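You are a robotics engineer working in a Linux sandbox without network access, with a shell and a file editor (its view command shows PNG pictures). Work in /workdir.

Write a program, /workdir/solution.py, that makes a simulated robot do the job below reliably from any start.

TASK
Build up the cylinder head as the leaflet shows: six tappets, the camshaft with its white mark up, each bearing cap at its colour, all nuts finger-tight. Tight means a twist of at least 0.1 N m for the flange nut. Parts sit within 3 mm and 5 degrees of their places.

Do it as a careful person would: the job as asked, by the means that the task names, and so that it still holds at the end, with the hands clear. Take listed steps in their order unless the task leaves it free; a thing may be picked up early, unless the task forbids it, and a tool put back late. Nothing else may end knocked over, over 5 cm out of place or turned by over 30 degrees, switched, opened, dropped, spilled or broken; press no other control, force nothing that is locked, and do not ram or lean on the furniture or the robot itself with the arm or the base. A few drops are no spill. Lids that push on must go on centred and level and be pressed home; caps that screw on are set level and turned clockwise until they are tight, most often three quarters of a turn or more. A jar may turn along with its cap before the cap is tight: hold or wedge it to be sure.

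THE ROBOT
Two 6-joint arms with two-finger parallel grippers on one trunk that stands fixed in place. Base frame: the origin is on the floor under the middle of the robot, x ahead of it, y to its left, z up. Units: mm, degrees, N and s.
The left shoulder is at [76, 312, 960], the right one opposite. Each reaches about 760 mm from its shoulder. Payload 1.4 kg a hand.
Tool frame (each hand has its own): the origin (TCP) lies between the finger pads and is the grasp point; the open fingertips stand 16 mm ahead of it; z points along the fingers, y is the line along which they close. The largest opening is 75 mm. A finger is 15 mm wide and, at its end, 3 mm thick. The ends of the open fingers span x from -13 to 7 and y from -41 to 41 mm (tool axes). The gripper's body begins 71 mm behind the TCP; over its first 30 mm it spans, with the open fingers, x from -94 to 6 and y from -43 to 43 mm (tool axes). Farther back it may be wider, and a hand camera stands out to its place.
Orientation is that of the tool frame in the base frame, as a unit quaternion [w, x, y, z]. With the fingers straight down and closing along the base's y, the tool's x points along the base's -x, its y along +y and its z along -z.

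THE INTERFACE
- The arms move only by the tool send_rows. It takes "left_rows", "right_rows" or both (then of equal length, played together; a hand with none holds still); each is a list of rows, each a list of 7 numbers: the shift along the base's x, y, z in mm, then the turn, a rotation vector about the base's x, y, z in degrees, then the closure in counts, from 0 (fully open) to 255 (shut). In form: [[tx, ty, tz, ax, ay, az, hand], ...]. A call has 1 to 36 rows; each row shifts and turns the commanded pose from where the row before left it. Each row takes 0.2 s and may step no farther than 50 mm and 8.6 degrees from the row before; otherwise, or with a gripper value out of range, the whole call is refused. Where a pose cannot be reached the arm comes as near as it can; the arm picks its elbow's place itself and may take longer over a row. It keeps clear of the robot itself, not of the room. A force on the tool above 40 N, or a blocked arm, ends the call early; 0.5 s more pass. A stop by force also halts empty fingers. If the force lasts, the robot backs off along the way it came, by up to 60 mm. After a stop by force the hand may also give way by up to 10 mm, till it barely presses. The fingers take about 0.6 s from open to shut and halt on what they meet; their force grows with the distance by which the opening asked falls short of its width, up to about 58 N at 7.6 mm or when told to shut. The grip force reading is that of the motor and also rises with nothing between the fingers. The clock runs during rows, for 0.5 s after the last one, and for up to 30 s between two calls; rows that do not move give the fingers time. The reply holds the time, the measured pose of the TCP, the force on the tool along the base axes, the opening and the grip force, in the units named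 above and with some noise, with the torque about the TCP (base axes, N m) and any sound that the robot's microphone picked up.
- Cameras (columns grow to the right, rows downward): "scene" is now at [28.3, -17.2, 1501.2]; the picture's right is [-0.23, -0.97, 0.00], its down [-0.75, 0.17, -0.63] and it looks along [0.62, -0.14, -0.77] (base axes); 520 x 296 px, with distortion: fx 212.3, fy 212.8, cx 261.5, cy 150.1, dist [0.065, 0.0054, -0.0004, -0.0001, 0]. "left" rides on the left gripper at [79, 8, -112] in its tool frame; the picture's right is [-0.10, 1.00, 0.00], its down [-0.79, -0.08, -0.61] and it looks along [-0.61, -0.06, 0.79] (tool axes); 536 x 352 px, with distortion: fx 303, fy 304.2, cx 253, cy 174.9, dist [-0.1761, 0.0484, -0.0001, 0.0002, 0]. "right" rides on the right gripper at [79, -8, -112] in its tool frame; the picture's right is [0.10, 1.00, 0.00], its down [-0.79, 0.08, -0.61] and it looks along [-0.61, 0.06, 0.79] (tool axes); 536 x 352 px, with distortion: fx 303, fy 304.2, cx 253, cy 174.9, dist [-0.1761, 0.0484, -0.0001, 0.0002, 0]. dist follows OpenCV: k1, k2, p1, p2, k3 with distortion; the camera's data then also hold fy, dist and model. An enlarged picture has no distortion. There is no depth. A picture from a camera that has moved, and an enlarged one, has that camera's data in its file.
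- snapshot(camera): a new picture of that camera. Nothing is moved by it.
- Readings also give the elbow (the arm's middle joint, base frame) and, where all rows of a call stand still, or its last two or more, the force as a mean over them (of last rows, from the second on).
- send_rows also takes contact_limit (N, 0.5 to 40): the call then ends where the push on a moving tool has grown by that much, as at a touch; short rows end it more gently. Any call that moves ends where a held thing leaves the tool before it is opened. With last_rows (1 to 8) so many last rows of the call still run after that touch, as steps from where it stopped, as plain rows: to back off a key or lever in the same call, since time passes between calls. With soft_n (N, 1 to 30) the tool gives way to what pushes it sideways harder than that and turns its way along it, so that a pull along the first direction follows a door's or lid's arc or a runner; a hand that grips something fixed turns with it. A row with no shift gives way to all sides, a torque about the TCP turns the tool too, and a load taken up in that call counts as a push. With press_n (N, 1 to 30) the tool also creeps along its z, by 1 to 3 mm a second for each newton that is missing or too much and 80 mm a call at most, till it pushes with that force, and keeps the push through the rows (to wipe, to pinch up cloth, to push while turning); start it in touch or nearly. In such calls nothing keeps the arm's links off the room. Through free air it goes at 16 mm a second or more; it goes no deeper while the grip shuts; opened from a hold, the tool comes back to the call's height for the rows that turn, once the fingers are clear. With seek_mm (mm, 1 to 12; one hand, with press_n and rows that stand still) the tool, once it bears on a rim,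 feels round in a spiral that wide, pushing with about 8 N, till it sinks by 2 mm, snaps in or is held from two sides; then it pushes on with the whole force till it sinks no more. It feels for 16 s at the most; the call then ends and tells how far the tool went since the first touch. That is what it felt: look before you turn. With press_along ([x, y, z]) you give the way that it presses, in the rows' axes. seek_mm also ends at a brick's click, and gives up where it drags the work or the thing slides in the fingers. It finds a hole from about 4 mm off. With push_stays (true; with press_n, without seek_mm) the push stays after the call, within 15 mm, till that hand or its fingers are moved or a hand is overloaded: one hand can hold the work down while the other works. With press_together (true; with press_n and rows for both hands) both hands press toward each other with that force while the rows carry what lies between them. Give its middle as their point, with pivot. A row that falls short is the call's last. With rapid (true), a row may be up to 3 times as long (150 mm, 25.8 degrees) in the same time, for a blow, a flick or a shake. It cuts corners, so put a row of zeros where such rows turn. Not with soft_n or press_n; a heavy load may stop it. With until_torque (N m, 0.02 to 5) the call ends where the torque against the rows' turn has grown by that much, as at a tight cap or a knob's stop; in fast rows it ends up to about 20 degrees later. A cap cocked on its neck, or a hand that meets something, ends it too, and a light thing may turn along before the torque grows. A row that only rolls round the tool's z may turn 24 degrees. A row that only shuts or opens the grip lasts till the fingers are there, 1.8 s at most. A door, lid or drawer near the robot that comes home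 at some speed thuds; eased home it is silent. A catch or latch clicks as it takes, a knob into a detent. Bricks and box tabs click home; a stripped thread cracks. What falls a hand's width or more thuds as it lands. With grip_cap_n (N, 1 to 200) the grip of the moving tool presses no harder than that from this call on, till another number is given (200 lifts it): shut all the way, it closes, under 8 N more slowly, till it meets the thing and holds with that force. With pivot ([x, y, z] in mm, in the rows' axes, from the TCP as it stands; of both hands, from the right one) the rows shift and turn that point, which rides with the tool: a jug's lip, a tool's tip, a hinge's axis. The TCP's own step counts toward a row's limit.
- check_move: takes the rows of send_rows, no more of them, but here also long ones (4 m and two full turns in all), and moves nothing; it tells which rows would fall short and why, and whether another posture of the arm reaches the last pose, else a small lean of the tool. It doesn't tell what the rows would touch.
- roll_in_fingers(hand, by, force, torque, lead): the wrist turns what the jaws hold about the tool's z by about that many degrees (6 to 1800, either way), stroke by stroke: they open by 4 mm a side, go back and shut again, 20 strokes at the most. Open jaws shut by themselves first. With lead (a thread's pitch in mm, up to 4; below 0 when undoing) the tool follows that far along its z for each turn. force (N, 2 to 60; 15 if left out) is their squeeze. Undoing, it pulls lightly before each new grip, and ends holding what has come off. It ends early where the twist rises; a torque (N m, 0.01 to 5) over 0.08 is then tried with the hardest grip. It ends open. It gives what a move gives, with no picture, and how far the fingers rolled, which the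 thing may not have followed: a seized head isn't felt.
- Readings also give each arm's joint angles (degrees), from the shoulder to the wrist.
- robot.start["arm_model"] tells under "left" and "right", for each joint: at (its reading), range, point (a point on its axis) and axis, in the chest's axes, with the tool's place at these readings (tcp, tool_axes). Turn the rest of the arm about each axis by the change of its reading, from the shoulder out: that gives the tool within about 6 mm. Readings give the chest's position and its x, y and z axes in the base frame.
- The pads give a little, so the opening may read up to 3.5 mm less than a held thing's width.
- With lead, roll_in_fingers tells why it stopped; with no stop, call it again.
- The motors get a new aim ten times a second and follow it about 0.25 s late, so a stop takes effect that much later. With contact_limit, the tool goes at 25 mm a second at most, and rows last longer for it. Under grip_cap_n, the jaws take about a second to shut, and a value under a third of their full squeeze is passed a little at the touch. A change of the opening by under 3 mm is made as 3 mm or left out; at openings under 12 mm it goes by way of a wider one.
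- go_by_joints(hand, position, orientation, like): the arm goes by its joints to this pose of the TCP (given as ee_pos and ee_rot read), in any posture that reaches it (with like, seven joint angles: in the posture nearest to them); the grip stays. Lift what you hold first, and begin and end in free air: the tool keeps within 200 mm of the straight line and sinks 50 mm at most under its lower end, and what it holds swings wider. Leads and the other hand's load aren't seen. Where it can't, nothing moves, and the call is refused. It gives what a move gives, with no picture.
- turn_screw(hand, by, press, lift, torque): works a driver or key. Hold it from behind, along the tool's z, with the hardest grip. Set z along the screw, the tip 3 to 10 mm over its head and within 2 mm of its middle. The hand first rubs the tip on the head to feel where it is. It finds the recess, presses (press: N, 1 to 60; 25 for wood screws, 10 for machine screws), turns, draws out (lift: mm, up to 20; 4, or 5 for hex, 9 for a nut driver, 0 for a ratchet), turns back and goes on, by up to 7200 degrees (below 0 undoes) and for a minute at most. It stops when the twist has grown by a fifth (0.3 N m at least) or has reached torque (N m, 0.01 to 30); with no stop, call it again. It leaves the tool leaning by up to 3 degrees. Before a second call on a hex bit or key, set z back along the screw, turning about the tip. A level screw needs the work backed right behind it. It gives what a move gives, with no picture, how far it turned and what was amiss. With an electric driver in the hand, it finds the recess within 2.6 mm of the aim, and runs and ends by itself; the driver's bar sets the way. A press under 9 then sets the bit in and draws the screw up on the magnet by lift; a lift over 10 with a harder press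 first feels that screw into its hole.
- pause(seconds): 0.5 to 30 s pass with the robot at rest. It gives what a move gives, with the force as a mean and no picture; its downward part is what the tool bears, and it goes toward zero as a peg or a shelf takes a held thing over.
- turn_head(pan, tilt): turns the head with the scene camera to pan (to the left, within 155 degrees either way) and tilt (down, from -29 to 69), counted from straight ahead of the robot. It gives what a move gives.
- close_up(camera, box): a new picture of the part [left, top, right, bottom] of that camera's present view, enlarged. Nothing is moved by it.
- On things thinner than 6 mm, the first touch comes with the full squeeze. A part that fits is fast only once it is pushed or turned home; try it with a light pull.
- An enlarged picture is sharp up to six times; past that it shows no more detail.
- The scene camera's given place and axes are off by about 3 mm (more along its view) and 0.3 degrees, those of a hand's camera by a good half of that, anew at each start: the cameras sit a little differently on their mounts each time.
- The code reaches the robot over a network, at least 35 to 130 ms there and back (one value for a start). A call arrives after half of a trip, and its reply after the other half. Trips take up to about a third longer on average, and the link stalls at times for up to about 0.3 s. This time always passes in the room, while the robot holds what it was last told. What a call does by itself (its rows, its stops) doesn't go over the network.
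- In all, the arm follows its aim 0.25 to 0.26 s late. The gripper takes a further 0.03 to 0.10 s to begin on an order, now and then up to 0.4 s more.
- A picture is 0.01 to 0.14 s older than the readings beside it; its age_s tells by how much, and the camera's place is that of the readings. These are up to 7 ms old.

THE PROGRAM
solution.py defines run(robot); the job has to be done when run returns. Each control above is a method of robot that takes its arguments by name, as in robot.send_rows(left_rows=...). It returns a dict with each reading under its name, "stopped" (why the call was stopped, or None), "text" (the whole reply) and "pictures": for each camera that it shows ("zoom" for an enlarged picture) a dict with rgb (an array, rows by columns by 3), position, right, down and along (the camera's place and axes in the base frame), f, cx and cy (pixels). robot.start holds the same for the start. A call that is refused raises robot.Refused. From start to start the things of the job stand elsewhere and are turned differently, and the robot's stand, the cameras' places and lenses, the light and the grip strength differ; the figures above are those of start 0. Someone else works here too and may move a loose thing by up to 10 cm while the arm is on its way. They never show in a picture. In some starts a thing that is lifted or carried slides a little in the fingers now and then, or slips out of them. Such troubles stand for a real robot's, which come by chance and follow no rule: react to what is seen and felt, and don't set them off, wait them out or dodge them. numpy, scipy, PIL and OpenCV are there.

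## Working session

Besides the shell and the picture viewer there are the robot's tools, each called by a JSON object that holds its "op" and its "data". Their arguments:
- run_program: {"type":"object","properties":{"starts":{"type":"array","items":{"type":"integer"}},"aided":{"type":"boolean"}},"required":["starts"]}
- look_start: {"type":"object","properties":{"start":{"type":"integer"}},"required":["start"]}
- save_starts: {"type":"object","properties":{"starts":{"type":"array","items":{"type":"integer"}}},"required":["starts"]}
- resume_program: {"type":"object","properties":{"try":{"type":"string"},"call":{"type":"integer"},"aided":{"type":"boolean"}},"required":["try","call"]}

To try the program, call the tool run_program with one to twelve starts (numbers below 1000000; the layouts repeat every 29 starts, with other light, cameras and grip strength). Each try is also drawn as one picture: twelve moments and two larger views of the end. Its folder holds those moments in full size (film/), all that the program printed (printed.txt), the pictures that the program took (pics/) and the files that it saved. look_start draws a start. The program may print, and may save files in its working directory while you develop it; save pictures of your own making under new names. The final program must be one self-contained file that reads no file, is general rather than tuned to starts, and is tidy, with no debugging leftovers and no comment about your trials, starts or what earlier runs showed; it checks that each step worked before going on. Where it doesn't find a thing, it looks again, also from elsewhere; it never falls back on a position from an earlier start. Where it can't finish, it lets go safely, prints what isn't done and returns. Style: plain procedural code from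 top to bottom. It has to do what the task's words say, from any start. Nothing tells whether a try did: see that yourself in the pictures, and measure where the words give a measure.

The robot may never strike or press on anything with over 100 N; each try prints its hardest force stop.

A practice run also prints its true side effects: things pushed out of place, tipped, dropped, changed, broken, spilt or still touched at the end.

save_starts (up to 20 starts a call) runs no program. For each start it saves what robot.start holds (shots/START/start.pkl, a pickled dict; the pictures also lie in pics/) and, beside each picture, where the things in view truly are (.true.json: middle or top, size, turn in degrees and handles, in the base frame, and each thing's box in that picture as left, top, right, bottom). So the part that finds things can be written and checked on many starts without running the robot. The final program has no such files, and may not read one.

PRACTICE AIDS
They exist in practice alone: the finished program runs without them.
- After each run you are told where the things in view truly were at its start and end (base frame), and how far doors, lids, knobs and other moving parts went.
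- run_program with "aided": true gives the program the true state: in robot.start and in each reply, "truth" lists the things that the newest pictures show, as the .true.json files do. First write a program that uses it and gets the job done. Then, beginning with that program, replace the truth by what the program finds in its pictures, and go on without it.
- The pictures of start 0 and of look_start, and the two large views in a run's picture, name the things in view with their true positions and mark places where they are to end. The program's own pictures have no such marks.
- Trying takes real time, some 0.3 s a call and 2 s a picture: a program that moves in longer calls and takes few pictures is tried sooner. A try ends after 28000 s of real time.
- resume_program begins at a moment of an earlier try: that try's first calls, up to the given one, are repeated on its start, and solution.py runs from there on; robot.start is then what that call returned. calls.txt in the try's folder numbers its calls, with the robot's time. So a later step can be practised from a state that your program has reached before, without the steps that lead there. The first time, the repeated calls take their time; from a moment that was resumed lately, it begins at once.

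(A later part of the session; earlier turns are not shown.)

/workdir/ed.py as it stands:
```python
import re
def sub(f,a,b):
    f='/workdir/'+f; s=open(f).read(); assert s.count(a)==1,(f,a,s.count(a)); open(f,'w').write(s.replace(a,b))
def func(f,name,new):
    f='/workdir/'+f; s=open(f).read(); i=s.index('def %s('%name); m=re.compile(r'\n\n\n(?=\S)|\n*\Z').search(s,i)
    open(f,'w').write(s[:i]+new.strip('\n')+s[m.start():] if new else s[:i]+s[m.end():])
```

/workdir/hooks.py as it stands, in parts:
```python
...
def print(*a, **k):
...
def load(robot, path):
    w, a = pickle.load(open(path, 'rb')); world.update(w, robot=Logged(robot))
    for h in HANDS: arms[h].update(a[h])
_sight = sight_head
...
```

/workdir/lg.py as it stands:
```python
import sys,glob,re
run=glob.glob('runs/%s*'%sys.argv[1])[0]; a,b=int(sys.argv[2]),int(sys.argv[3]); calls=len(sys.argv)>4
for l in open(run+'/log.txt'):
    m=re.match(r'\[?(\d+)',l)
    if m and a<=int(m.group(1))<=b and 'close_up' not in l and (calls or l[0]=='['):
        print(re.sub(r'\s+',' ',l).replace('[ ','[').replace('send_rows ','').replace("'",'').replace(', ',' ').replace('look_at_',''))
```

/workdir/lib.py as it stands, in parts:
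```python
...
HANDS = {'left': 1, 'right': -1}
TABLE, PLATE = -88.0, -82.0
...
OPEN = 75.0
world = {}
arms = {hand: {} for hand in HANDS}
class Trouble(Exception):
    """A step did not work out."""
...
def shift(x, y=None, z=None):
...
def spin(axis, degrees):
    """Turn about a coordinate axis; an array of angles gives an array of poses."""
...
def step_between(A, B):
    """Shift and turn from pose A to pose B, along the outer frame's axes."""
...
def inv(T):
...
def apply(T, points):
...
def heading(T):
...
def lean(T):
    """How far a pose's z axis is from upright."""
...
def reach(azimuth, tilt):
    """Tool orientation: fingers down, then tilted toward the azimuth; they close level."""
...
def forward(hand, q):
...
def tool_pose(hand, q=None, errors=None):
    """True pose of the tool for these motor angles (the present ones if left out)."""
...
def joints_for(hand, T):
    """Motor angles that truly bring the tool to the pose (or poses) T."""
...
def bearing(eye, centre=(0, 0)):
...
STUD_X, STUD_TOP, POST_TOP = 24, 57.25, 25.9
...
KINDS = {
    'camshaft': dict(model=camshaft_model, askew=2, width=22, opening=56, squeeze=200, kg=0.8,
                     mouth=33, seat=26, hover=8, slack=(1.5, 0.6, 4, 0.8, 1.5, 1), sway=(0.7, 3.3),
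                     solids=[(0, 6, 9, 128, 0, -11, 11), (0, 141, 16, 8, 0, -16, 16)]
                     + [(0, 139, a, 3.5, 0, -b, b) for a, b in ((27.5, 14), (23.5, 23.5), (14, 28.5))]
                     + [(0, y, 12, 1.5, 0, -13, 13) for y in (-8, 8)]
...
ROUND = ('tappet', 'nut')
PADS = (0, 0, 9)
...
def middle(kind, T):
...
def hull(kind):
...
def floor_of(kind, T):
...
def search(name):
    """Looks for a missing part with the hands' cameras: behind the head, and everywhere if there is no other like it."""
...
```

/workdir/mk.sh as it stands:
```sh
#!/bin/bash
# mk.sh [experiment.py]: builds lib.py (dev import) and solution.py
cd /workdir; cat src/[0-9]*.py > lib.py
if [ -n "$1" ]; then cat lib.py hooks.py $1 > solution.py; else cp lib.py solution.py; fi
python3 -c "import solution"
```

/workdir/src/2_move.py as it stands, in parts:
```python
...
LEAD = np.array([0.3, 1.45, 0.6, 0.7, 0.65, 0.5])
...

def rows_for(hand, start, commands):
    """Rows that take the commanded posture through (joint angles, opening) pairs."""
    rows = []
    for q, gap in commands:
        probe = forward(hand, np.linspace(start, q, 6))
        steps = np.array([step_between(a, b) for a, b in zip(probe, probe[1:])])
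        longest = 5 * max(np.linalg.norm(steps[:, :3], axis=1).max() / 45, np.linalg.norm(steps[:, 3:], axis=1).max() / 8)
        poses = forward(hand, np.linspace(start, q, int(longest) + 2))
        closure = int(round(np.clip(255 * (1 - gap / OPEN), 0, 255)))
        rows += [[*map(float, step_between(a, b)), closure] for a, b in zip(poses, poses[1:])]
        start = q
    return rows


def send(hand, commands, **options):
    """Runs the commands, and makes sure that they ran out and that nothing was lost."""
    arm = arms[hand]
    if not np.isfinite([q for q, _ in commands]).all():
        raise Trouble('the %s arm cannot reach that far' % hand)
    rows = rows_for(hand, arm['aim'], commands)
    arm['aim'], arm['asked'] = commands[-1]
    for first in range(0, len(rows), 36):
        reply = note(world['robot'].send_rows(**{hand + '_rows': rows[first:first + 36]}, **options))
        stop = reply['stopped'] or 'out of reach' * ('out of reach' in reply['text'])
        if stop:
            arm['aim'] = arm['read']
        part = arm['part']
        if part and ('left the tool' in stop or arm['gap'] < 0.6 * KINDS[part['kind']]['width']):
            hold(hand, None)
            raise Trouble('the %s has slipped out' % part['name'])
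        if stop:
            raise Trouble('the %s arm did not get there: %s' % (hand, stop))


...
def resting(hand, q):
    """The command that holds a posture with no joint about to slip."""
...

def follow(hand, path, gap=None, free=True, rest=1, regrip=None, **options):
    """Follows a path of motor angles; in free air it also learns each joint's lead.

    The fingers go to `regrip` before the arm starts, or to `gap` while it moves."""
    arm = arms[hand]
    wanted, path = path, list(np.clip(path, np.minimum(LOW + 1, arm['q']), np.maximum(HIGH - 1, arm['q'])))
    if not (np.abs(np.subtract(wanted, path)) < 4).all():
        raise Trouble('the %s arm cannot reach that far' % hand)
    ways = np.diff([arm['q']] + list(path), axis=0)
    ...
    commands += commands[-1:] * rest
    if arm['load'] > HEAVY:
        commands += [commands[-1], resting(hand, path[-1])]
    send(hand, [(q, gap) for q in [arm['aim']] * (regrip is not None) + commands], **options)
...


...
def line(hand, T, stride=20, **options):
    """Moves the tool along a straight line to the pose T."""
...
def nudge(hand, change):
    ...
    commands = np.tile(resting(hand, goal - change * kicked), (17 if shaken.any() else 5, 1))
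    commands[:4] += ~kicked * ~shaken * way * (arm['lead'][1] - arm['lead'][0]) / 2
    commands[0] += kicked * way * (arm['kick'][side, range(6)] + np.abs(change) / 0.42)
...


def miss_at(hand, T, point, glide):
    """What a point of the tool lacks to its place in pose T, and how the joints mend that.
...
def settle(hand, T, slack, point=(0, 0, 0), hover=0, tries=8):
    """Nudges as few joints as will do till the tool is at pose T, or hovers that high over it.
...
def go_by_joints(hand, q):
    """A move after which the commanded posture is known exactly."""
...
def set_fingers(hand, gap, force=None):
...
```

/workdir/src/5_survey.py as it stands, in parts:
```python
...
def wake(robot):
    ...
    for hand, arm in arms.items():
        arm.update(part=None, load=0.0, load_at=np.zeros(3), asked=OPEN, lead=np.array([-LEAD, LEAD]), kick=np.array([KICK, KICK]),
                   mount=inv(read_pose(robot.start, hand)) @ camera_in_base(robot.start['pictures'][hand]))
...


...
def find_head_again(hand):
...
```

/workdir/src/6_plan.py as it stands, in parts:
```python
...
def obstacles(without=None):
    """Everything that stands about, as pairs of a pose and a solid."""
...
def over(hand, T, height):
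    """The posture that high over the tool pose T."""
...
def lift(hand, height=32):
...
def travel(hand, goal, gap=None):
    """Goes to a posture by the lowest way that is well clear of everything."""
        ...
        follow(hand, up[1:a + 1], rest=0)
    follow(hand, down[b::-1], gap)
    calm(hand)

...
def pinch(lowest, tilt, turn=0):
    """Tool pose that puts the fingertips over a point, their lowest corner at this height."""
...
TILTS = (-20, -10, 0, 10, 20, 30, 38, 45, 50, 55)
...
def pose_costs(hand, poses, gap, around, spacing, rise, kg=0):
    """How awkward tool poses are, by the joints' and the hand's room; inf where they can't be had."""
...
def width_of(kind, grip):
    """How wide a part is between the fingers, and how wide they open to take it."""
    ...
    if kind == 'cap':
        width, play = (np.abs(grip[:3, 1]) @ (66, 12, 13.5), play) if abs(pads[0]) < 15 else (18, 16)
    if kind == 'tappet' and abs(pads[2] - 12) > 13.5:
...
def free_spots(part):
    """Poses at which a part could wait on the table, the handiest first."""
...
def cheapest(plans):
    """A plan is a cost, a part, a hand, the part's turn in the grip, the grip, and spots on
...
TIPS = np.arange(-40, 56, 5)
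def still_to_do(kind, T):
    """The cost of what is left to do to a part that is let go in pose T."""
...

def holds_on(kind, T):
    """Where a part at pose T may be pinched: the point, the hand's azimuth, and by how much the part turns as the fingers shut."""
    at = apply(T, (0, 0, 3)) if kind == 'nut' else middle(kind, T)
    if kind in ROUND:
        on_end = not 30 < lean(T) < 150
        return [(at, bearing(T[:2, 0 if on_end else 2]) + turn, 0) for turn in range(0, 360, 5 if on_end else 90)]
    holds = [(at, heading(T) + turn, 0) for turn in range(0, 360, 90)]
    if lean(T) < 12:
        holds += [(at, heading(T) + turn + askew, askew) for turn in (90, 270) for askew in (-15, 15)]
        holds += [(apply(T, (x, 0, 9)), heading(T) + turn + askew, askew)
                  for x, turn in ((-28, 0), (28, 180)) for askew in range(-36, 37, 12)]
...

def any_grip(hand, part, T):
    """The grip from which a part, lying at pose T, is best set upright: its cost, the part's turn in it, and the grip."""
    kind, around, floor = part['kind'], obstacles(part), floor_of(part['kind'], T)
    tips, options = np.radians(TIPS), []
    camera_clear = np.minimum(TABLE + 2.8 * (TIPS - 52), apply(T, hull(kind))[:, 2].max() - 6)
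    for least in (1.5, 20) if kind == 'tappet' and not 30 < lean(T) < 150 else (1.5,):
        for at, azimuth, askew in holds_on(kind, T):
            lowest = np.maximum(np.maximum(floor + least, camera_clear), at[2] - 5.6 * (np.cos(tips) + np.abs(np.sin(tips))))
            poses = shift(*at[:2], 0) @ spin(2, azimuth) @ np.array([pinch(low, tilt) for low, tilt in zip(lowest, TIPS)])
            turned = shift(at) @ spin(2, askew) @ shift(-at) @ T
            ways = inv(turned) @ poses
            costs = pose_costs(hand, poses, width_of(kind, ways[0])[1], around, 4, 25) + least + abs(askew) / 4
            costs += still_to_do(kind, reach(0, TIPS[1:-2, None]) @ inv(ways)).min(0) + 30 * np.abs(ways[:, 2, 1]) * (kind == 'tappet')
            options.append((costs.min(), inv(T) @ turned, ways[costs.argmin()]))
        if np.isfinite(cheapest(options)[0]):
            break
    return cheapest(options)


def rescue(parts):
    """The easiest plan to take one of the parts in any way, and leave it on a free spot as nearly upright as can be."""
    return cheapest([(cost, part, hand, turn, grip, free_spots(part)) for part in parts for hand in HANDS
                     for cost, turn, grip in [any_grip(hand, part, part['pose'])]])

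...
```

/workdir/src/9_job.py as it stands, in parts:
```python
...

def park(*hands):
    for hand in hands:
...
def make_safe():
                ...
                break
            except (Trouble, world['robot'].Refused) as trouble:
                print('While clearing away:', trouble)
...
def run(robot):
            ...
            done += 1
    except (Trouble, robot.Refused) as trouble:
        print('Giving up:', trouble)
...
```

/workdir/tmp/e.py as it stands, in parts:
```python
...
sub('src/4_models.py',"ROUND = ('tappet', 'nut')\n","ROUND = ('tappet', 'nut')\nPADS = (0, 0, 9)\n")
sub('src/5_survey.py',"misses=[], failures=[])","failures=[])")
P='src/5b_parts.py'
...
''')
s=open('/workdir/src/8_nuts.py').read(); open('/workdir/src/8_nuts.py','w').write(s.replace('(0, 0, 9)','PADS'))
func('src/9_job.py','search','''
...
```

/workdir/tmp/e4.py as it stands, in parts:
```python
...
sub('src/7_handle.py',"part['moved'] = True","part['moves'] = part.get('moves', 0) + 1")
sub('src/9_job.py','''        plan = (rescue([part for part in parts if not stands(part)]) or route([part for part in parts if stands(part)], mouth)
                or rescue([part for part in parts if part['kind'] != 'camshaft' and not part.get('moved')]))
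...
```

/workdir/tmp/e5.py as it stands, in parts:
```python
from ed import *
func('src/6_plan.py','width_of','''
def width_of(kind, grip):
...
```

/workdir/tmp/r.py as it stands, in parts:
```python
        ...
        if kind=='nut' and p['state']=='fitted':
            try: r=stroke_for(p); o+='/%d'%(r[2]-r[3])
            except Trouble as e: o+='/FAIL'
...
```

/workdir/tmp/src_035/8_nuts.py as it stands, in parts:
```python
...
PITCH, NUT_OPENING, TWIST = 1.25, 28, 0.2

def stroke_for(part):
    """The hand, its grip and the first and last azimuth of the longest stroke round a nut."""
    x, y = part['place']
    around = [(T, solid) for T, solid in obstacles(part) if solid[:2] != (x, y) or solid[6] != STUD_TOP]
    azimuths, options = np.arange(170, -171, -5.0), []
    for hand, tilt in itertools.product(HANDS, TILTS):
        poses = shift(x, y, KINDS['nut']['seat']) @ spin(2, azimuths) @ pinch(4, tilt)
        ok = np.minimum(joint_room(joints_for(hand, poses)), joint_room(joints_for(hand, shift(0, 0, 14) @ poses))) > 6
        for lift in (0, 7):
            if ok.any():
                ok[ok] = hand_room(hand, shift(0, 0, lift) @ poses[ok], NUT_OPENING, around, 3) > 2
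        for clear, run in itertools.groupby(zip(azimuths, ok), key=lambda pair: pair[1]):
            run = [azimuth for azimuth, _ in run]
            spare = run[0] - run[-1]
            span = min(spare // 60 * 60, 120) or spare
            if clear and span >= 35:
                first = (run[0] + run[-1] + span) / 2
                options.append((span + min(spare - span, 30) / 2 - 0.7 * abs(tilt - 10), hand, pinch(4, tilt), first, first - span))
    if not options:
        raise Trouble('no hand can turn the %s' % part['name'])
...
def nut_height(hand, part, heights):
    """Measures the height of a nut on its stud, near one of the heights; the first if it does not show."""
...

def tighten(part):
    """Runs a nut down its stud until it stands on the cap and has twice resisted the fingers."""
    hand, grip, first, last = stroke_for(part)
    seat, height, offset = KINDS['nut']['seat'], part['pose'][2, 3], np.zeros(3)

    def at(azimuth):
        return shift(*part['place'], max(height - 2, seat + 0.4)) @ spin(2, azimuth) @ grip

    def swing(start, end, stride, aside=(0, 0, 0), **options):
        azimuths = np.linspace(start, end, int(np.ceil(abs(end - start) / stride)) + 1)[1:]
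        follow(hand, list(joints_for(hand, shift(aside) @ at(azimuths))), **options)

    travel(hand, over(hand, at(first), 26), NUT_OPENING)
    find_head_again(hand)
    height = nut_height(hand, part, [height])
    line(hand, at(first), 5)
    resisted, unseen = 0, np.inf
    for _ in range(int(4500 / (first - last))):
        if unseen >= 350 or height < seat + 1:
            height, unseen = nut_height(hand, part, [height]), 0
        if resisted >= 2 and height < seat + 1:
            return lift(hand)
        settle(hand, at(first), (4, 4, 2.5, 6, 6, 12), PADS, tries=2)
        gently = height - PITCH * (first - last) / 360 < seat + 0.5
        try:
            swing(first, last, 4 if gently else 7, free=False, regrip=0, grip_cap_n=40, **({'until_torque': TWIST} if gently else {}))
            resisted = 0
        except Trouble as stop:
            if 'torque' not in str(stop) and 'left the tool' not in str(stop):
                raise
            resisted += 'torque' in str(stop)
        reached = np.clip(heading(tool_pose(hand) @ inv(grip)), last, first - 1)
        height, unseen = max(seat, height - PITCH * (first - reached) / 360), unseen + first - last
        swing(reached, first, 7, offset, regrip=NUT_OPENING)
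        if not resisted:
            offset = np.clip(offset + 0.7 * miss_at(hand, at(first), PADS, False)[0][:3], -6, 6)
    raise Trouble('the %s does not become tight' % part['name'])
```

```bash
cd /workdir && cp -r src tmp/src_041 && cat > tmp/e1.py <<'E'
from ed import *
func('src/2_move.py','rows_for','''
def rows_for(hand, commands):
    """Rows that take the commanded posture through (joint angles, opening) pairs.

    The robot rounds each row, so what is lost by that is carried on to the next."""
    arm, rows = arms[hand], []
    for q, gap in commands:
        probe = forward(hand, np.linspace(arm['aim'], q, 6))
        steps = np.array([step_between(a, b) for a, b in zip(probe, probe[1:])])
        longest = 5 * max(np.linalg.norm(steps[:, :3], axis=1).max() / 45, np.linalg.norm(steps[:, 3:], axis=1).max() / 8)
        poses = forward(hand, np.linspace(arm['aim'], q, int(longest) + 2))
        for a, b in zip(poses, poses[1:]):
            step = step_between(a, b) + arm['owed']
            row = np.r_[step[:3].round(1), step[3:].round(2)]
            rows.append([*row.tolist(), int(round(np.clip(255 * (1 - gap / OPEN), 0, 255)))])
            arm['owed'] = step - row
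        arm['aim'], arm['asked'] = q, gap
    return rows
''')
sub('src/2_move.py','''    rows = rows_for(hand, arm['aim'], commands)
    arm['aim'], arm['asked'] = commands[-1]
''','''    rows = rows_for(hand, commands)
''')
sub('src/2_move.py','''def follow(hand, path''','''def slackened(hand, q):
    """The resting command, let down a little where it would lead so far that the arm counted as blocked."""
    command = resting(hand, q)
    lead = np.linalg.norm((forward(hand, command) - forward(hand, q))[:3, 3])
    return command + np.clip((lead - 66) / 22, 0, 0.6) * LEAD * (0, 1, 1, 1, 0, 0)


def follow(hand, path''')
sub('src/2_move.py',"commands += [commands[-1], resting(hand, path[-1])]","commands += [commands[-1], slackened(hand, path[-1])]")
sub('src/2_move.py',"    commands[:4] += ~kicked","    commands[-1] = slackened(hand, goal - change * kicked)\n    commands[:4] += ~kicked")
sub('src/5_survey.py',"asked=OPEN, lead=","asked=OPEN, owed=np.zeros(6), lead=")
sub('src/6_plan.py','''    follow(hand, down[b::-1], gap)
''','''    slowing = [up[a] + share * (down[b] - up[a]) for share in (0.85, 0.93, 0.98) if len(poses) > 8]
    follow(hand, slowing + down[b::-1], gap)
''')
sub('src/6_plan.py',"for share in (0.85, 0.93, 0.98) if len(poses) > 8]","for share in (0.85, 0.93, 0.98) if np.abs(down[b] - up[a]).max() > 12]")
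sub('src/6_plan.py',"if abs(pads[0]) < 15 else (18, 16)","if abs(pads[0]) < 15 else (np.abs(grip[:3, 1]).sum() * 14 + 4, 15)")
func('src/6_plan.py','holds_on','''
def holds_on(kind, T):
    """Where a part at pose T may be pinched: the point and the hand's azimuth. An upright cap can be had by either post too."""
    at = apply(T, (0, 0, 3)) if kind == 'nut' else middle(kind, T)
    if kind in ROUND:
        on_end = not 30 < lean(T) < 150
        return [(at, bearing(T[:2, 0 if on_end else 2]) + turn) for turn in range(0, 360, 5 if on_end else 90)]
    posts = [(apply(T, (x, 0, 9)), heading(T) + turn + askew) for x, turn in ((-26, 0), (26, 180)) for askew in range(-36, 37, 12)]
    return [(at, heading(T) + turn) for turn in range(0, 360, 90)] + posts * bool(lean(T) < 12)
''')
func('src/6_plan.py','any_grip','''
def any_grip(hand, part, T):
    """The grip from which a part, lying at pose T, is best set upright, after its cost."""
    kind, around, floor = part['kind'], obstacles(part), floor_of(part['kind'], T)
    tips, options = np.radians(TIPS), []
    camera_clear = np.minimum(TABLE + 2.8 * (TIPS - 52), apply(T, hull(kind))[:, 2].max() - 6)
    for least in (1.5, 20) if kind == 'tappet' and not 30 < lean(T) < 150 else (1.5,):
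        for at, azimuth in holds_on(kind, T):
            lowest = np.maximum(np.maximum(floor + least, camera_clear), at[2] - 5.6 * (np.cos(tips) + np.abs(np.sin(tips))))
            poses = shift(*at[:2], 0) @ spin(2, azimuth) @ np.array([pinch(low, tilt) for low, tilt in zip(lowest, TIPS)])
            ways = inv(T) @ poses
            askew = {'tappet': 30 * ways[:, 2, 1], 'cap': 20 * ways[:, 0, 1] * ways[:, 1, 1], 'nut': 0}[kind]
            costs = pose_costs(hand, poses, width_of(kind, ways[0])[1], around, 4, 25) + least + np.abs(askew)
            costs += still_to_do(kind, reach(0, TIPS[1:-2, None]) @ inv(ways)).min(0)
            options.append((costs.min(), ways[costs.argmin()]))
        if np.isfinite(cheapest(options)[0]):
            break
    return cheapest(options)
''')
sub('src/6_plan.py','''(cost, part, hand, turn, grip, free_spots(part)) for part in parts for hand in HANDS
                     for cost, turn, grip in''','''(cost, part, hand, np.eye(4), grip, free_spots(part)) for part in parts for hand in HANDS
                     for cost, grip in''')
func('src/8_nuts.py','stroke_for','''
def stroke_for(part):
    """The hand, its grip and the first and last azimuth of the handiest stroke round a nut."""
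    x, y = part['place']
    around = [(T, solid) for T, solid in obstacles(part) if solid[:2] != (x, y) or solid[6] != STUD_TOP]
    azimuths, options = np.arange(170, -171, -5.0), []
    for hand, tilt in itertools.product(HANDS, TILTS):
        poses = shift(x, y, KINDS['nut']['seat']) @ spin(2, azimuths) @ pinch(4, tilt)
        costs = np.max([pose_costs(hand, shift(0, 0, up) @ poses, NUT_OPENING, around, 3, 14 - up) for up in (0, 7)], 0)
        for span in (120, 60, 55, 50, 45, 40, 35):
            worst = np.lib.stride_tricks.sliding_window_view(costs, span // 5 + 1).max(1)
            first = azimuths[worst.argmin()]
            cost = 3 * worst.min() + 1500 / span + 4 * (span % 60 > 0) + 0.15 * abs(tilt - 10)
            options.append((cost, hand, pinch(4, tilt), first, first - span))
    cost, *stroke = cheapest(options)
    if cost == np.inf:
        raise Trouble('no hand can turn the %s' % part['name'])
    return stroke
''')
func('src/8_nuts.py','tighten','''
def tighten(part):
    """Runs a nut down its stud until it stands on the cap and has twice resisted the fingers."""
    hand, grip, first, last = stroke_for(part)
    arm, seat, height, offset = arms[hand], KINDS['nut']['seat'], part['pose'][2, 3], np.zeros(3)

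    def at(azimuth):
        return shift(*part['place'], max(height - 2, seat + 0.4)) @ spin(2, azimuth) @ grip

    def swing(start, end, stride, aside=(0, 0, 0), **options):
        azimuths = np.linspace(start, end, int(np.ceil(abs(end - start) / stride)) + 1)[1:]
        follow(hand, list(joints_for(hand, shift(aside) @ at(azimuths))), free=False, **options)

    def stroke():
        """Turns the nut once. Tells why that ended early, if it did."""
        gently = height - PITCH * (first - last) / 360 < seat + 0.5
        try:
            swing(first, last, 4 if gently else 7, regrip=0, grip_cap_n=40, **({'until_torque': TWIST} if gently else {}))
        except Trouble as stop:
            if 'torque' not in str(stop) and 'left the tool' not in str(stop):
                raise
            return str(stop)
        return ''

    world['failures'].append((hand, at(first)))
    travel(hand, over(hand, at(first), 26), NUT_OPENING)
    find_head_again(hand)
    height = nut_height(hand, part, [height])
    line(hand, at(first), 5)
    resisted, missed, unseen = 0, 0, np.inf
    for _ in range(int(4500 / (first - last))):
        if unseen >= 350 or height < seat + 1:
            height, unseen = nut_height(hand, part, [height]), 0
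        if resisted >= 2 and height < seat + 1:
            world['failures'].pop()
            return lift(hand)
        settle(hand, at(first), (4, 4, 2.8, 6, 6, 12), PADS, tries=2)
        stop = stroke()
        reached = np.clip(heading(tool_pose(hand) @ inv(grip)), last, first - 1)
        if 9 < arm['gap'] < 16.8:
            resisted = (resisted + ('torque' in stop)) * bool(stop)
            height, unseen = max(seat, height - PITCH * (first - reached) / 360), unseen + first - last
        else:
            missed, unseen = missed + 1, np.inf
        if stop:
            set_fingers(hand, NUT_OPENING)
            go_by_joints(hand, resting(hand, arm['q']))
        swing(reached, first, 7, offset, regrip=NUT_OPENING)
        if not stop:
            offset = np.clip(offset + 0.7 * miss_at(hand, at(first), PADS, False)[0][:3], -6, 6)
        if missed > 5:
            break
    raise Trouble('the %s does not become tight' % part['name'])
''')
E
./py tmp/e1.py; grep -n "rows_for\|'owed'" src/*.py hooks.py exp_r.py | cut -c1-150; sed -i "s/for h in HANDS: arms\[h\].update(a\[h\])/for h in HANDS: arms[h].update(a[h], owed=np.zeros(6))/" hooks.py; ./mk.sh exp_0.py && K=nut ./py tmp/r.py 0 15 19 21 3 5 20 28 4 2
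```

```text
src/2_move.py:43:def rows_for(hand, commands):
src/2_move.py:54:            step = step_between(a, b) + arm['owed']
src/2_move.py:57:            arm['owed'] = step - row
src/2_move.py:67:    rows = rows_for(hand, commands)
0 (625, -50) e 0  tap: cam: cap: nut: r50@20/60 r38@20/60 l50@-19/60 l45@-30/60 r50[q44]@20/60 l20>r38@20/60 4s
15 (575, -50) e 0  tap: cam: cap: nut: r38@20/60 r38@29/120 l45@-30/40 l38@-30/50 r45@20/60 l20>r30@20/120 5s
19 (525, -50) e 0  tap: cam: cap: nut: r30@29/120 r30@29/120 l38@-30/120 l30@-30/60 r30@20/120 r38@20/120 5s
21 (525, 100) e 0  tap: cam: cap: nut: l30@-19/120 l20@-19/120 l30@-10/120 l20@-19/60 l38@-30/60 l30@-30/120 4s
3 (525, 0) e 0  tap: cam: cap: nut: l38@-30/60 l30@-30/120 l30@-19/120 l20@-30/60 r38@20/120 l38@-40/120 4s
5 (575, 0) e 0  tap: cam: cap: nut: r45@29/60 l38@-30/60 l38@-19/50 l30@-19/50 r38@20/60 l20>r30@20/120 5s
20 (425, -100) e 0  tap: cam: cap: nut: r20@29/120 r20@29/120 r20@40/60 l20@-40/60 r20@20/120 l-20>r20@20/120 9s
28 (475, -150) e 0  tap: cam: cap: nut: r20@20/120 r20@20/120 r20@29/60 r20@29/60 r30@10/120 l20>r20@10/120 9s
4 (525, 50) e 0  tap: cam: cap: nut: l30@-30/120 l30@-30/120 l30@-19/120 l20@-19/60 r38@29/120 l30@-40/120 5s
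2 (475, 0) e 0  tap: cam: cap: nut: r30@29/120 l20@-40/120 l20@-30/60 l20@-30/60 r38@29/120 l30@-40/120 6s
```

```bash
cd /workdir && python3 mkres.py 041_start164 912 13 1 skip && ./mk.sh exp_t.py
```

```text
(no output)
```

{"op": "resume_program", "data": {"try": "041_start164", "call": 955}}

```text
start 164: the program ran to its end; ended at 2260 s after 128 calls; force stops 0; side effects: none; picture: runs/047_start164/film.png
truly, at the start (base frame, mm): bucket tappet middle [667.0, 122.0, 752.0], turned 91.0 degrees; bucket tappet middle [398.0, 323.0, 752.0], turned -7.0 degrees; bucket tappet middle [500.0, 282.0, 752.0], turned 87.0 degrees; bucket tappet middle [549.0, 246.0, 752.0], turned 39.0 degrees; bucket tappet middle [594.0, 192.0, 752.0], turned 155.0 degrees; bucket tappet middle [676.0, 277.0, 752.0], turned 92.0 degrees; camshaft middle [322.0, -293.0, 775.0], turned -88.0 degrees; red-marked bearing cap middle [476.0, -372.0, 749.0], turned 179.0 degrees; yellow-marked bearing cap middle [633.0, -425.0, 749.0], turned 157.0 degrees; blue-marked bearing cap middle [664.0, -228.0, 749.0], turned -179.0 degrees; flange nut middle [299.0, 0.0, 745.0], turned -2.0 degrees; flange nut middle [459.0, 227.0, 745.0], turned 162.0 degrees; flange nut middle [310.0, 186.0, 745.0], turned 78.0 degrees; flange nut middle [508.0, 187.0, 745.0], turned -110.0 degrees; flange nut middle [412.0, 110.0, 745.0], turned -117.0 degrees; flange nut middle [375.0, 217.0, 745.0], turned 102.0 degrees
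truly, at the end (base frame, mm): bucket tappet middle [525.0, -110.0, 828.0], turned 81.0 degrees; bucket tappet middle [525.0, -70.0, 828.0], turned 42.0 degrees; bucket tappet middle [525.0, -30.0, 828.0], turned -40.0 degrees; bucket tappet middle [525.0, 10.0, 828.0], turned 27.0 degrees; bucket tappet middle [525.0, 50.0, 828.0], turned 85.0 degrees; bucket tappet middle [525.0, -150.0, 828.0], turned -177.0 degrees; camshaft middle [525.0, -37.0, 855.0], turned -90.0 degrees; red-marked bearing cap middle [525.0, 29.0, 864.0], turned -90.0 degrees; yellow-marked bearing cap middle [525.0, -50.0, 864.0], turned 90.0 degrees; blue-marked bearing cap middle [525.0, -130.0, 864.0], turned 90.0 degrees; flange nut middle [549.0, -50.0, 879.0], turned -81.0 degrees; flange nut middle [501.0, 30.0, 879.0], turned 168.0 degrees; flange nut middle [501.0, -50.0, 879.0], turned 38.0 degrees; flange nut middle [549.0, 30.0, 879.0], turned -118.0 degrees; flange nut middle [412.0, 110.0, 745.0], turned -117.0 degrees; flange nut middle [375.0, 217.0, 745.0], turned 102.0 degrees
```

```bash
cd /workdir && ./py tmp/ts.py 047; ./py dig.py 047; N=300 C=190 ./py lg.py 047 0 999 c | tail -32
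```

```text
# runs/047_start164
[1] left 55 -40 -100 q3 115 strokes 46 nudged 2 1:0.6 1:0.6 
# runs/047_start164
 | z52.6
[1] left 55 -40 -100 | z44.6 | nut z 51.6 51.2 50.5 49.4 48.5 47.5 46.6 45.5 44.9 44.5 44.4 44.2 43.9 43.8 43.8 43.8
105 {left_rows: 17 grip_cap_n: 40 until_torque: 0.2} t 2228.2 ([500.9 37.6 896.1] [-6.2 -0.3 0.2] [0.12 0.08 0.05] 12.1 31.1 [18 47 0 67 52 35 -74]) [] 
106 {left_rows: 11} t 2231.1 ([491.5 28.9 902.6] [4.5 -1.1 -1.0] [0.01 0.07 -0.03] 28.1 0.1 [29 22 0 114 -14 79 -5]) [] 
[107] sight left 0 0.48 [0.1 0.4 -0.2 0. 0. 0.1] chi 0.5 q [29. 22. 114. -14. 79. -6.] 
[107] nut_height 43.9 
[107] settle 0.4 [-29.35 84.35 62.9 ] 
108 {left_rows: 17 grip_cap_n: 40 until_torque: 0.2} t 2238.1 ([500.8 36.1 897.7] [-6.4 -1.2 1.0] [0.13 0.02 0.25] 12.1 32.4 [18 47 0 66 52 35 -74]) [] 
109 {left_rows: 11} t 2241.1 ([491.4 29.6 901.1] [5.2 -1.6 -1.1] [0.04 0.04 -0.04] 28.1 0.0 [29 22 0 114 -13 80 -6]) [] 
[110] sight left 0 0.47 [0.3 0.5 -0.1 0. 0. 0.1] chi 1.2 q [29. 22. 114. -13. 80. -6.] 
[110] nut_height 43.8 
[110] settle 0.21 [-29.24 85.24 61.6 ] 
111 {left_rows: 17 grip_cap_n: 40 until_torque: 0.2} t 2242.9 ([492.6 29.9 900.8] [0.7 0.8 2.8] [0.1 -0.03 -0.04] 12.5 32.7 [28 23 0 113 -12 77 -7]) [stopped in row 4 (left hand): the torque
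112 {left_rows: 1} t 2243.9 ([494.2 32.1 900.5] [1.8 -0.8 0.5] [0.02 0.02 -0.03] 28.1 0.0 [28 23 0 113 -12 78 -7]) [] 
[112] set_fingers 28.1 
113 go_by_joints {hand: left position: [496.08740070428024 30.656087552556635 903.6146182505997] like: [28.24709731311108 22.838492025462877 0.0 112.83886201307354 -12.561508550847227 77.469
114 {left_rows: 3} t 2245.8 ([492.4 31.0 901.4] [4.8 -1.9 -0.9] [0.05 0.04 -0.05] 28.1 0.0 [29 22 0 114 -14 79 -5]) [] 
[115] sight left 0 0.48 [0.1 0.3 -0.2 0. 0. 0.1] chi 0.3 q [29. 22. 114. -14. 79. -5.] 
[115] nut_height 43.8 
[115] settle 0.53 [-28.37 86.48 61.78] 
116 {left_rows: 17 grip_cap_n: 40 until_torque: 0.2} t 2248.0 ([491.6 31.1 900.1] [0.7 -0.7 3.8] [0.1 -0.01 -0.08] 12.1 34.4 [28 23 0 113 -12 75 -8]) [stopped in row 4 (left hand): the torqu
117 {left_rows: 1} t 2248.9 ([493.5 33.0 900.0] [3.1 -0.8 0.8] [0.01 0.04 -0.04] 28.1 0.0 [28 23 0 113 -12 76 -7]) [] 
[117] set_fingers 28.1 
118 go_by_joints {hand: left position: [495.4145177874155 31.47647296534081 903.1181349499784] like: [27.86547342948531 22.857420318997093 0.0 112.79405322186281 -12.230676828166738 76.25196
119 {left_rows: 3} t 2251.1 ([492.2 31.3 900.7] [4.3 -1.2 -0.9] [0.06 0.02 -0.06] 28.1 0.0 [29 22 0 115 -14 79 -5]) [] 
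[120] sight left 0 0.48 [-0. 0.4 -0.4 0.1 0.1 0.1] chi 0.7 q [29. 22. 115. -14. 79. -5.] 
[120] nut_height 43.8 
121 {left_rows: 5} t 2252.8 ([494.1 33.7 930.6] [-1.0 0.1 -2.2] [-0.04 -0.04 0.03] 28.1 0.1 [29 19 0 111 -8 80 -5]) [] 
122 {left_rows: 1} t 2253.6 ([496.6 32.8 951.9] [0.2 -1.6 -1.0] [-0.02 -0.05 0.06] 28.1 0.1 [28 18 0 109 -4 80 -5]) [] 
123 {left_rows: 18} t 2257.8 ([227.8 498.1 1022.0] [0.2 -1.0 -2.4] [-0.02 -0.02 0.08] 28.1 0.0 [-43 5 0 90 85 90 -43]) [] 
124 {left_rows: 1} t 2258.5 ([227.6 497.9 1023.1] [-0.6 -1.4 -2.3] [-0.03 -0.05 0.03] 28.1 0.2 [-43 5 0 90 86 90 -43]) [] 
125 {left_rows: 1} t 2259.2 ([227.6 498.0 1023.2] [0.2 -0.7 -2.4] [0.0 -0.08 0.07] 28.1 0.0 [-43 5 0 90 86 90 -43]) [] 
126 go_by_joints {hand: left position: [230.0 500.0 1020.0] like: [-43.063199613778956 5.095881924320244 0.0 90.15111536111877 84.75300271456098 90.0 -43.063199613778956] orientation: [3.964
[127] newly_at [-24.13 80.07 44.59 0.22 0.6 18.76] 
```

```bash
cd /workdir && cat > tmp/tq.py <<'E'
import sys,glob,re
for run in sorted(glob.glob('runs/%s*'%sys.argv[1])):
    out=''
    for l in open(run+'/log.txt'):
        if 'stroke_for' in l: out+=' || '
        elif 'until_torque' in l:
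            m=re.search(r'stopped in row (\d+)',l); n=re.search(r"rows': (\d+)",l).group(1)
            g=re.search(r'\], (\d+\.\d), \d',l).group(1)
            out+=(' %s/%s%s(%s)'%(m.group(1),n,'' if 'torque' in l.split('stopped')[1] else 'L',g)) if m else ' .'
    print(run[-8:],out)
E
C=420 ./py tmp/tq.py 041; C=420 ./py tmp/tq.py 035
```

```text
start145  ||  . . . . 10/17(12.2) 12/17(12.2) ||  . . . . 14/17(12.2) 4/17(13.3) ||  . 4/14L(0.0) . 9/14(17.3) ||  4/12(14.8) . . 1/12L(0.0) 12/12(12.2) 4/12L(0.0) 12/12(12.2) ||  . . . . . . . . . . . . 4/12(13.0) . 4/12(12.2) 7/12L(0.0) . 4/12(12.2) . . 12/12L(0.0) 5/12(12.2) . . 5/12(12.2) . . . . 5/12(12.2) 5/12(12.2) ||  . . . . 14/17(12.2) 4/17(13.7) ||  . . 14/32(14.4) ||  12/32(12.2) . 13/32(12.2) . . 13/32(1
start146  ||  . . . 9/32(14.5) 11/33(12.2) ||  . . . 29/32(12.2) 4/32(13.3) ||  . . . . . . . . 4/15(12.9) . 3/15(12.4) 2/15(12.6) ||  . . . . 11/17(12.2) 13/17(12.2) ||  . . . 4/32(12.2) 5/32(12.2) ||  . . 28/32(12.2) 4/32(13.8)
start148  ||  . . . . . . . . 3/32(12.3) . . ||  2/32(12.6) . . 4/32(12.1) 8/32L(0.0) 4/32(12.7) ||  . . 32/32(12.0) 4/32(12.0) ||  . . . . 6/16(12.1) 8/16(12.3) ||  . . 5/17(12.2) 6/17(12.2) ||  . . . 6/32(12.1) . 1/32L(0.1) 8/32(12.0) 4/32L(0.0) 9/32(12.0) ||  . . . . . . 6/32(12.1) 7/32(12.2)
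start151 
start156  ||  . . . 11/32(12.2) 13/32(12.2) ||  . . . 11/32(12.2) 13/32(12.2) ||  . . . . 14/17(12.2) 4/17(13.1) ||  . . . 15/17(12.2) 4/17(13.3) ||  . 32/32(12.2) 4/32(12.2) ||  . . 10/32(12.2) 12/32(12.2)
start160  ||  . . . . 11/17(12.1) 7/17L(0.0) 13/17(12.1) ||  . . 31/32(12.1) 3/32(12.5) ||  . . . 11/15(12.1) . . . 13/15(12.1) 13/15(12.1) ||  . . . . 5/14(13.7) 4/14(12.1) ||  . 31/32(12.1) 4/32(12.1) ||  . . 11/32(12.1) 12/32(12.1)
start164  ||  . . . 6/32(12.1) 9/33(12.5) ||  . . . 7/32(12.1) 9/32(12.1) ||  . 15/15(12.1) 4/15(13.3) ||  ||  . . . . . . . . 5/17(12.1) 6/17(12.1) ||  . . 5/32(12.1) 7/32(12.1) ||  . . . 4/32(12.1) 6/32(12.5)
start167 
start116  ||  . . . . 9/17(12.3) 11/17(12.3) ||  . . . . 14/17(12.3) 5/18L(0.0) 3/17(13.7)
start121  ||  . . . 9/17(12.2) 11/17(12.3) ||  . . . 5/32(12.2) 12/32L(0.0) 13/33L(0.0) 7/32(12.6) ||  . . . 5/15(14.5) . 4/15(13.7) 4/15(13.7) ||  . . . . 8/17(12.2) 9/17(12.2) ||  . . 32/32(12.2) 4/32(12.2) ||  . . . 6/32(12.2) . 8/33(12.3) 8/32(12.3)
start122 
start129  ||  . . . 4/32(12.2) 6/32(12.2) ||  . . . . 9/32(12.2) 11/32(12.2) ||  . . . 4/16(12.7) 4/16(12.4) ||  . . . . 4/17(12.2) 6/17(12.2) ||  . . . 9/32(12.2) 10/32(12.2) ||  . . . 15/32(12.2) 4/32(13.1)
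start131  ||  . . . . 11/17(11.9) 12/17(11.9) ||  . . . 9/32(14.5) 5/32(12.2) ||  . . . 10/15(12.2) . 14/15L(0.0) . 12/15(12.2) 7/15L(0.0) . 8/15(14.5) . 14/15(12.2) . 10/15L(0.0) 4/15(13.9) . . . . . . . 14/15(12.2) 4/15(13.6) ||  . . . . . . 4/14(13.3) 4/14(12.8) ||  . 32/32(12.2) 4/32(12.2)
start132  ||  . . 32/32(12.2) 4/32(12.2) ||  . . . . 5/32(12.4) 6/32(12.4) ||  . . . . 8/17(12.2) . 10/17(12.4) 11/17(12.6) ||  . . . . . 12/17(12.2) . 13/17(12.4) 14/17(12.4) ||  . . . . 5/32(12.2) 7/32(12.4) ||  . . . 30/32(12.2) 4/32(13.2)
start137  ||  . . 32/32(12.3) 4/33(12.5) ||  . . . . 12/32(12.1) 14/32(12.1) ||  . . . 12/15(12.1) 13/15(12.1) ||  . . . . . 14/17(12.1) 4/17(13.2) ||  . . 8/32(12.1) 9/32(12.3) ||  4/32L(12.1) . . . 4/32(12.1) 5/32(12.3)
start138 
```

```bash
cd /workdir && cat > tmp/e2.py <<'E'
from ed import *
sub('src/9_job.py','''def park(*hands):''','''def mishaps():
    """What can end a step; a ValueError comes from a fit or a posture that has no solution."""
    return Trouble, ValueError, world['robot'].Refused


def park(*hands):''')
s=open('src/9_job.py').read()
s=s.replace("except (Trouble, world['robot'].Refused) as","except mishaps() as").replace("except (Trouble, robot.Refused) as","except mishaps() as")
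open('src/9_job.py','w').write(s)
E
./py tmp/e2.py; grep -n "except" src/*.py; cat exp_0.py; ./mk.sh exp_0.py; cp -r src tmp/src_048
```

```text
src/8_nuts.py:57:        except Trouble as stop:
src/9_job.py:115:            except mishaps() as trouble:
src/9_job.py:147:        except mishaps() as trouble:
src/9_job.py:165:    except mishaps() as trouble:
```

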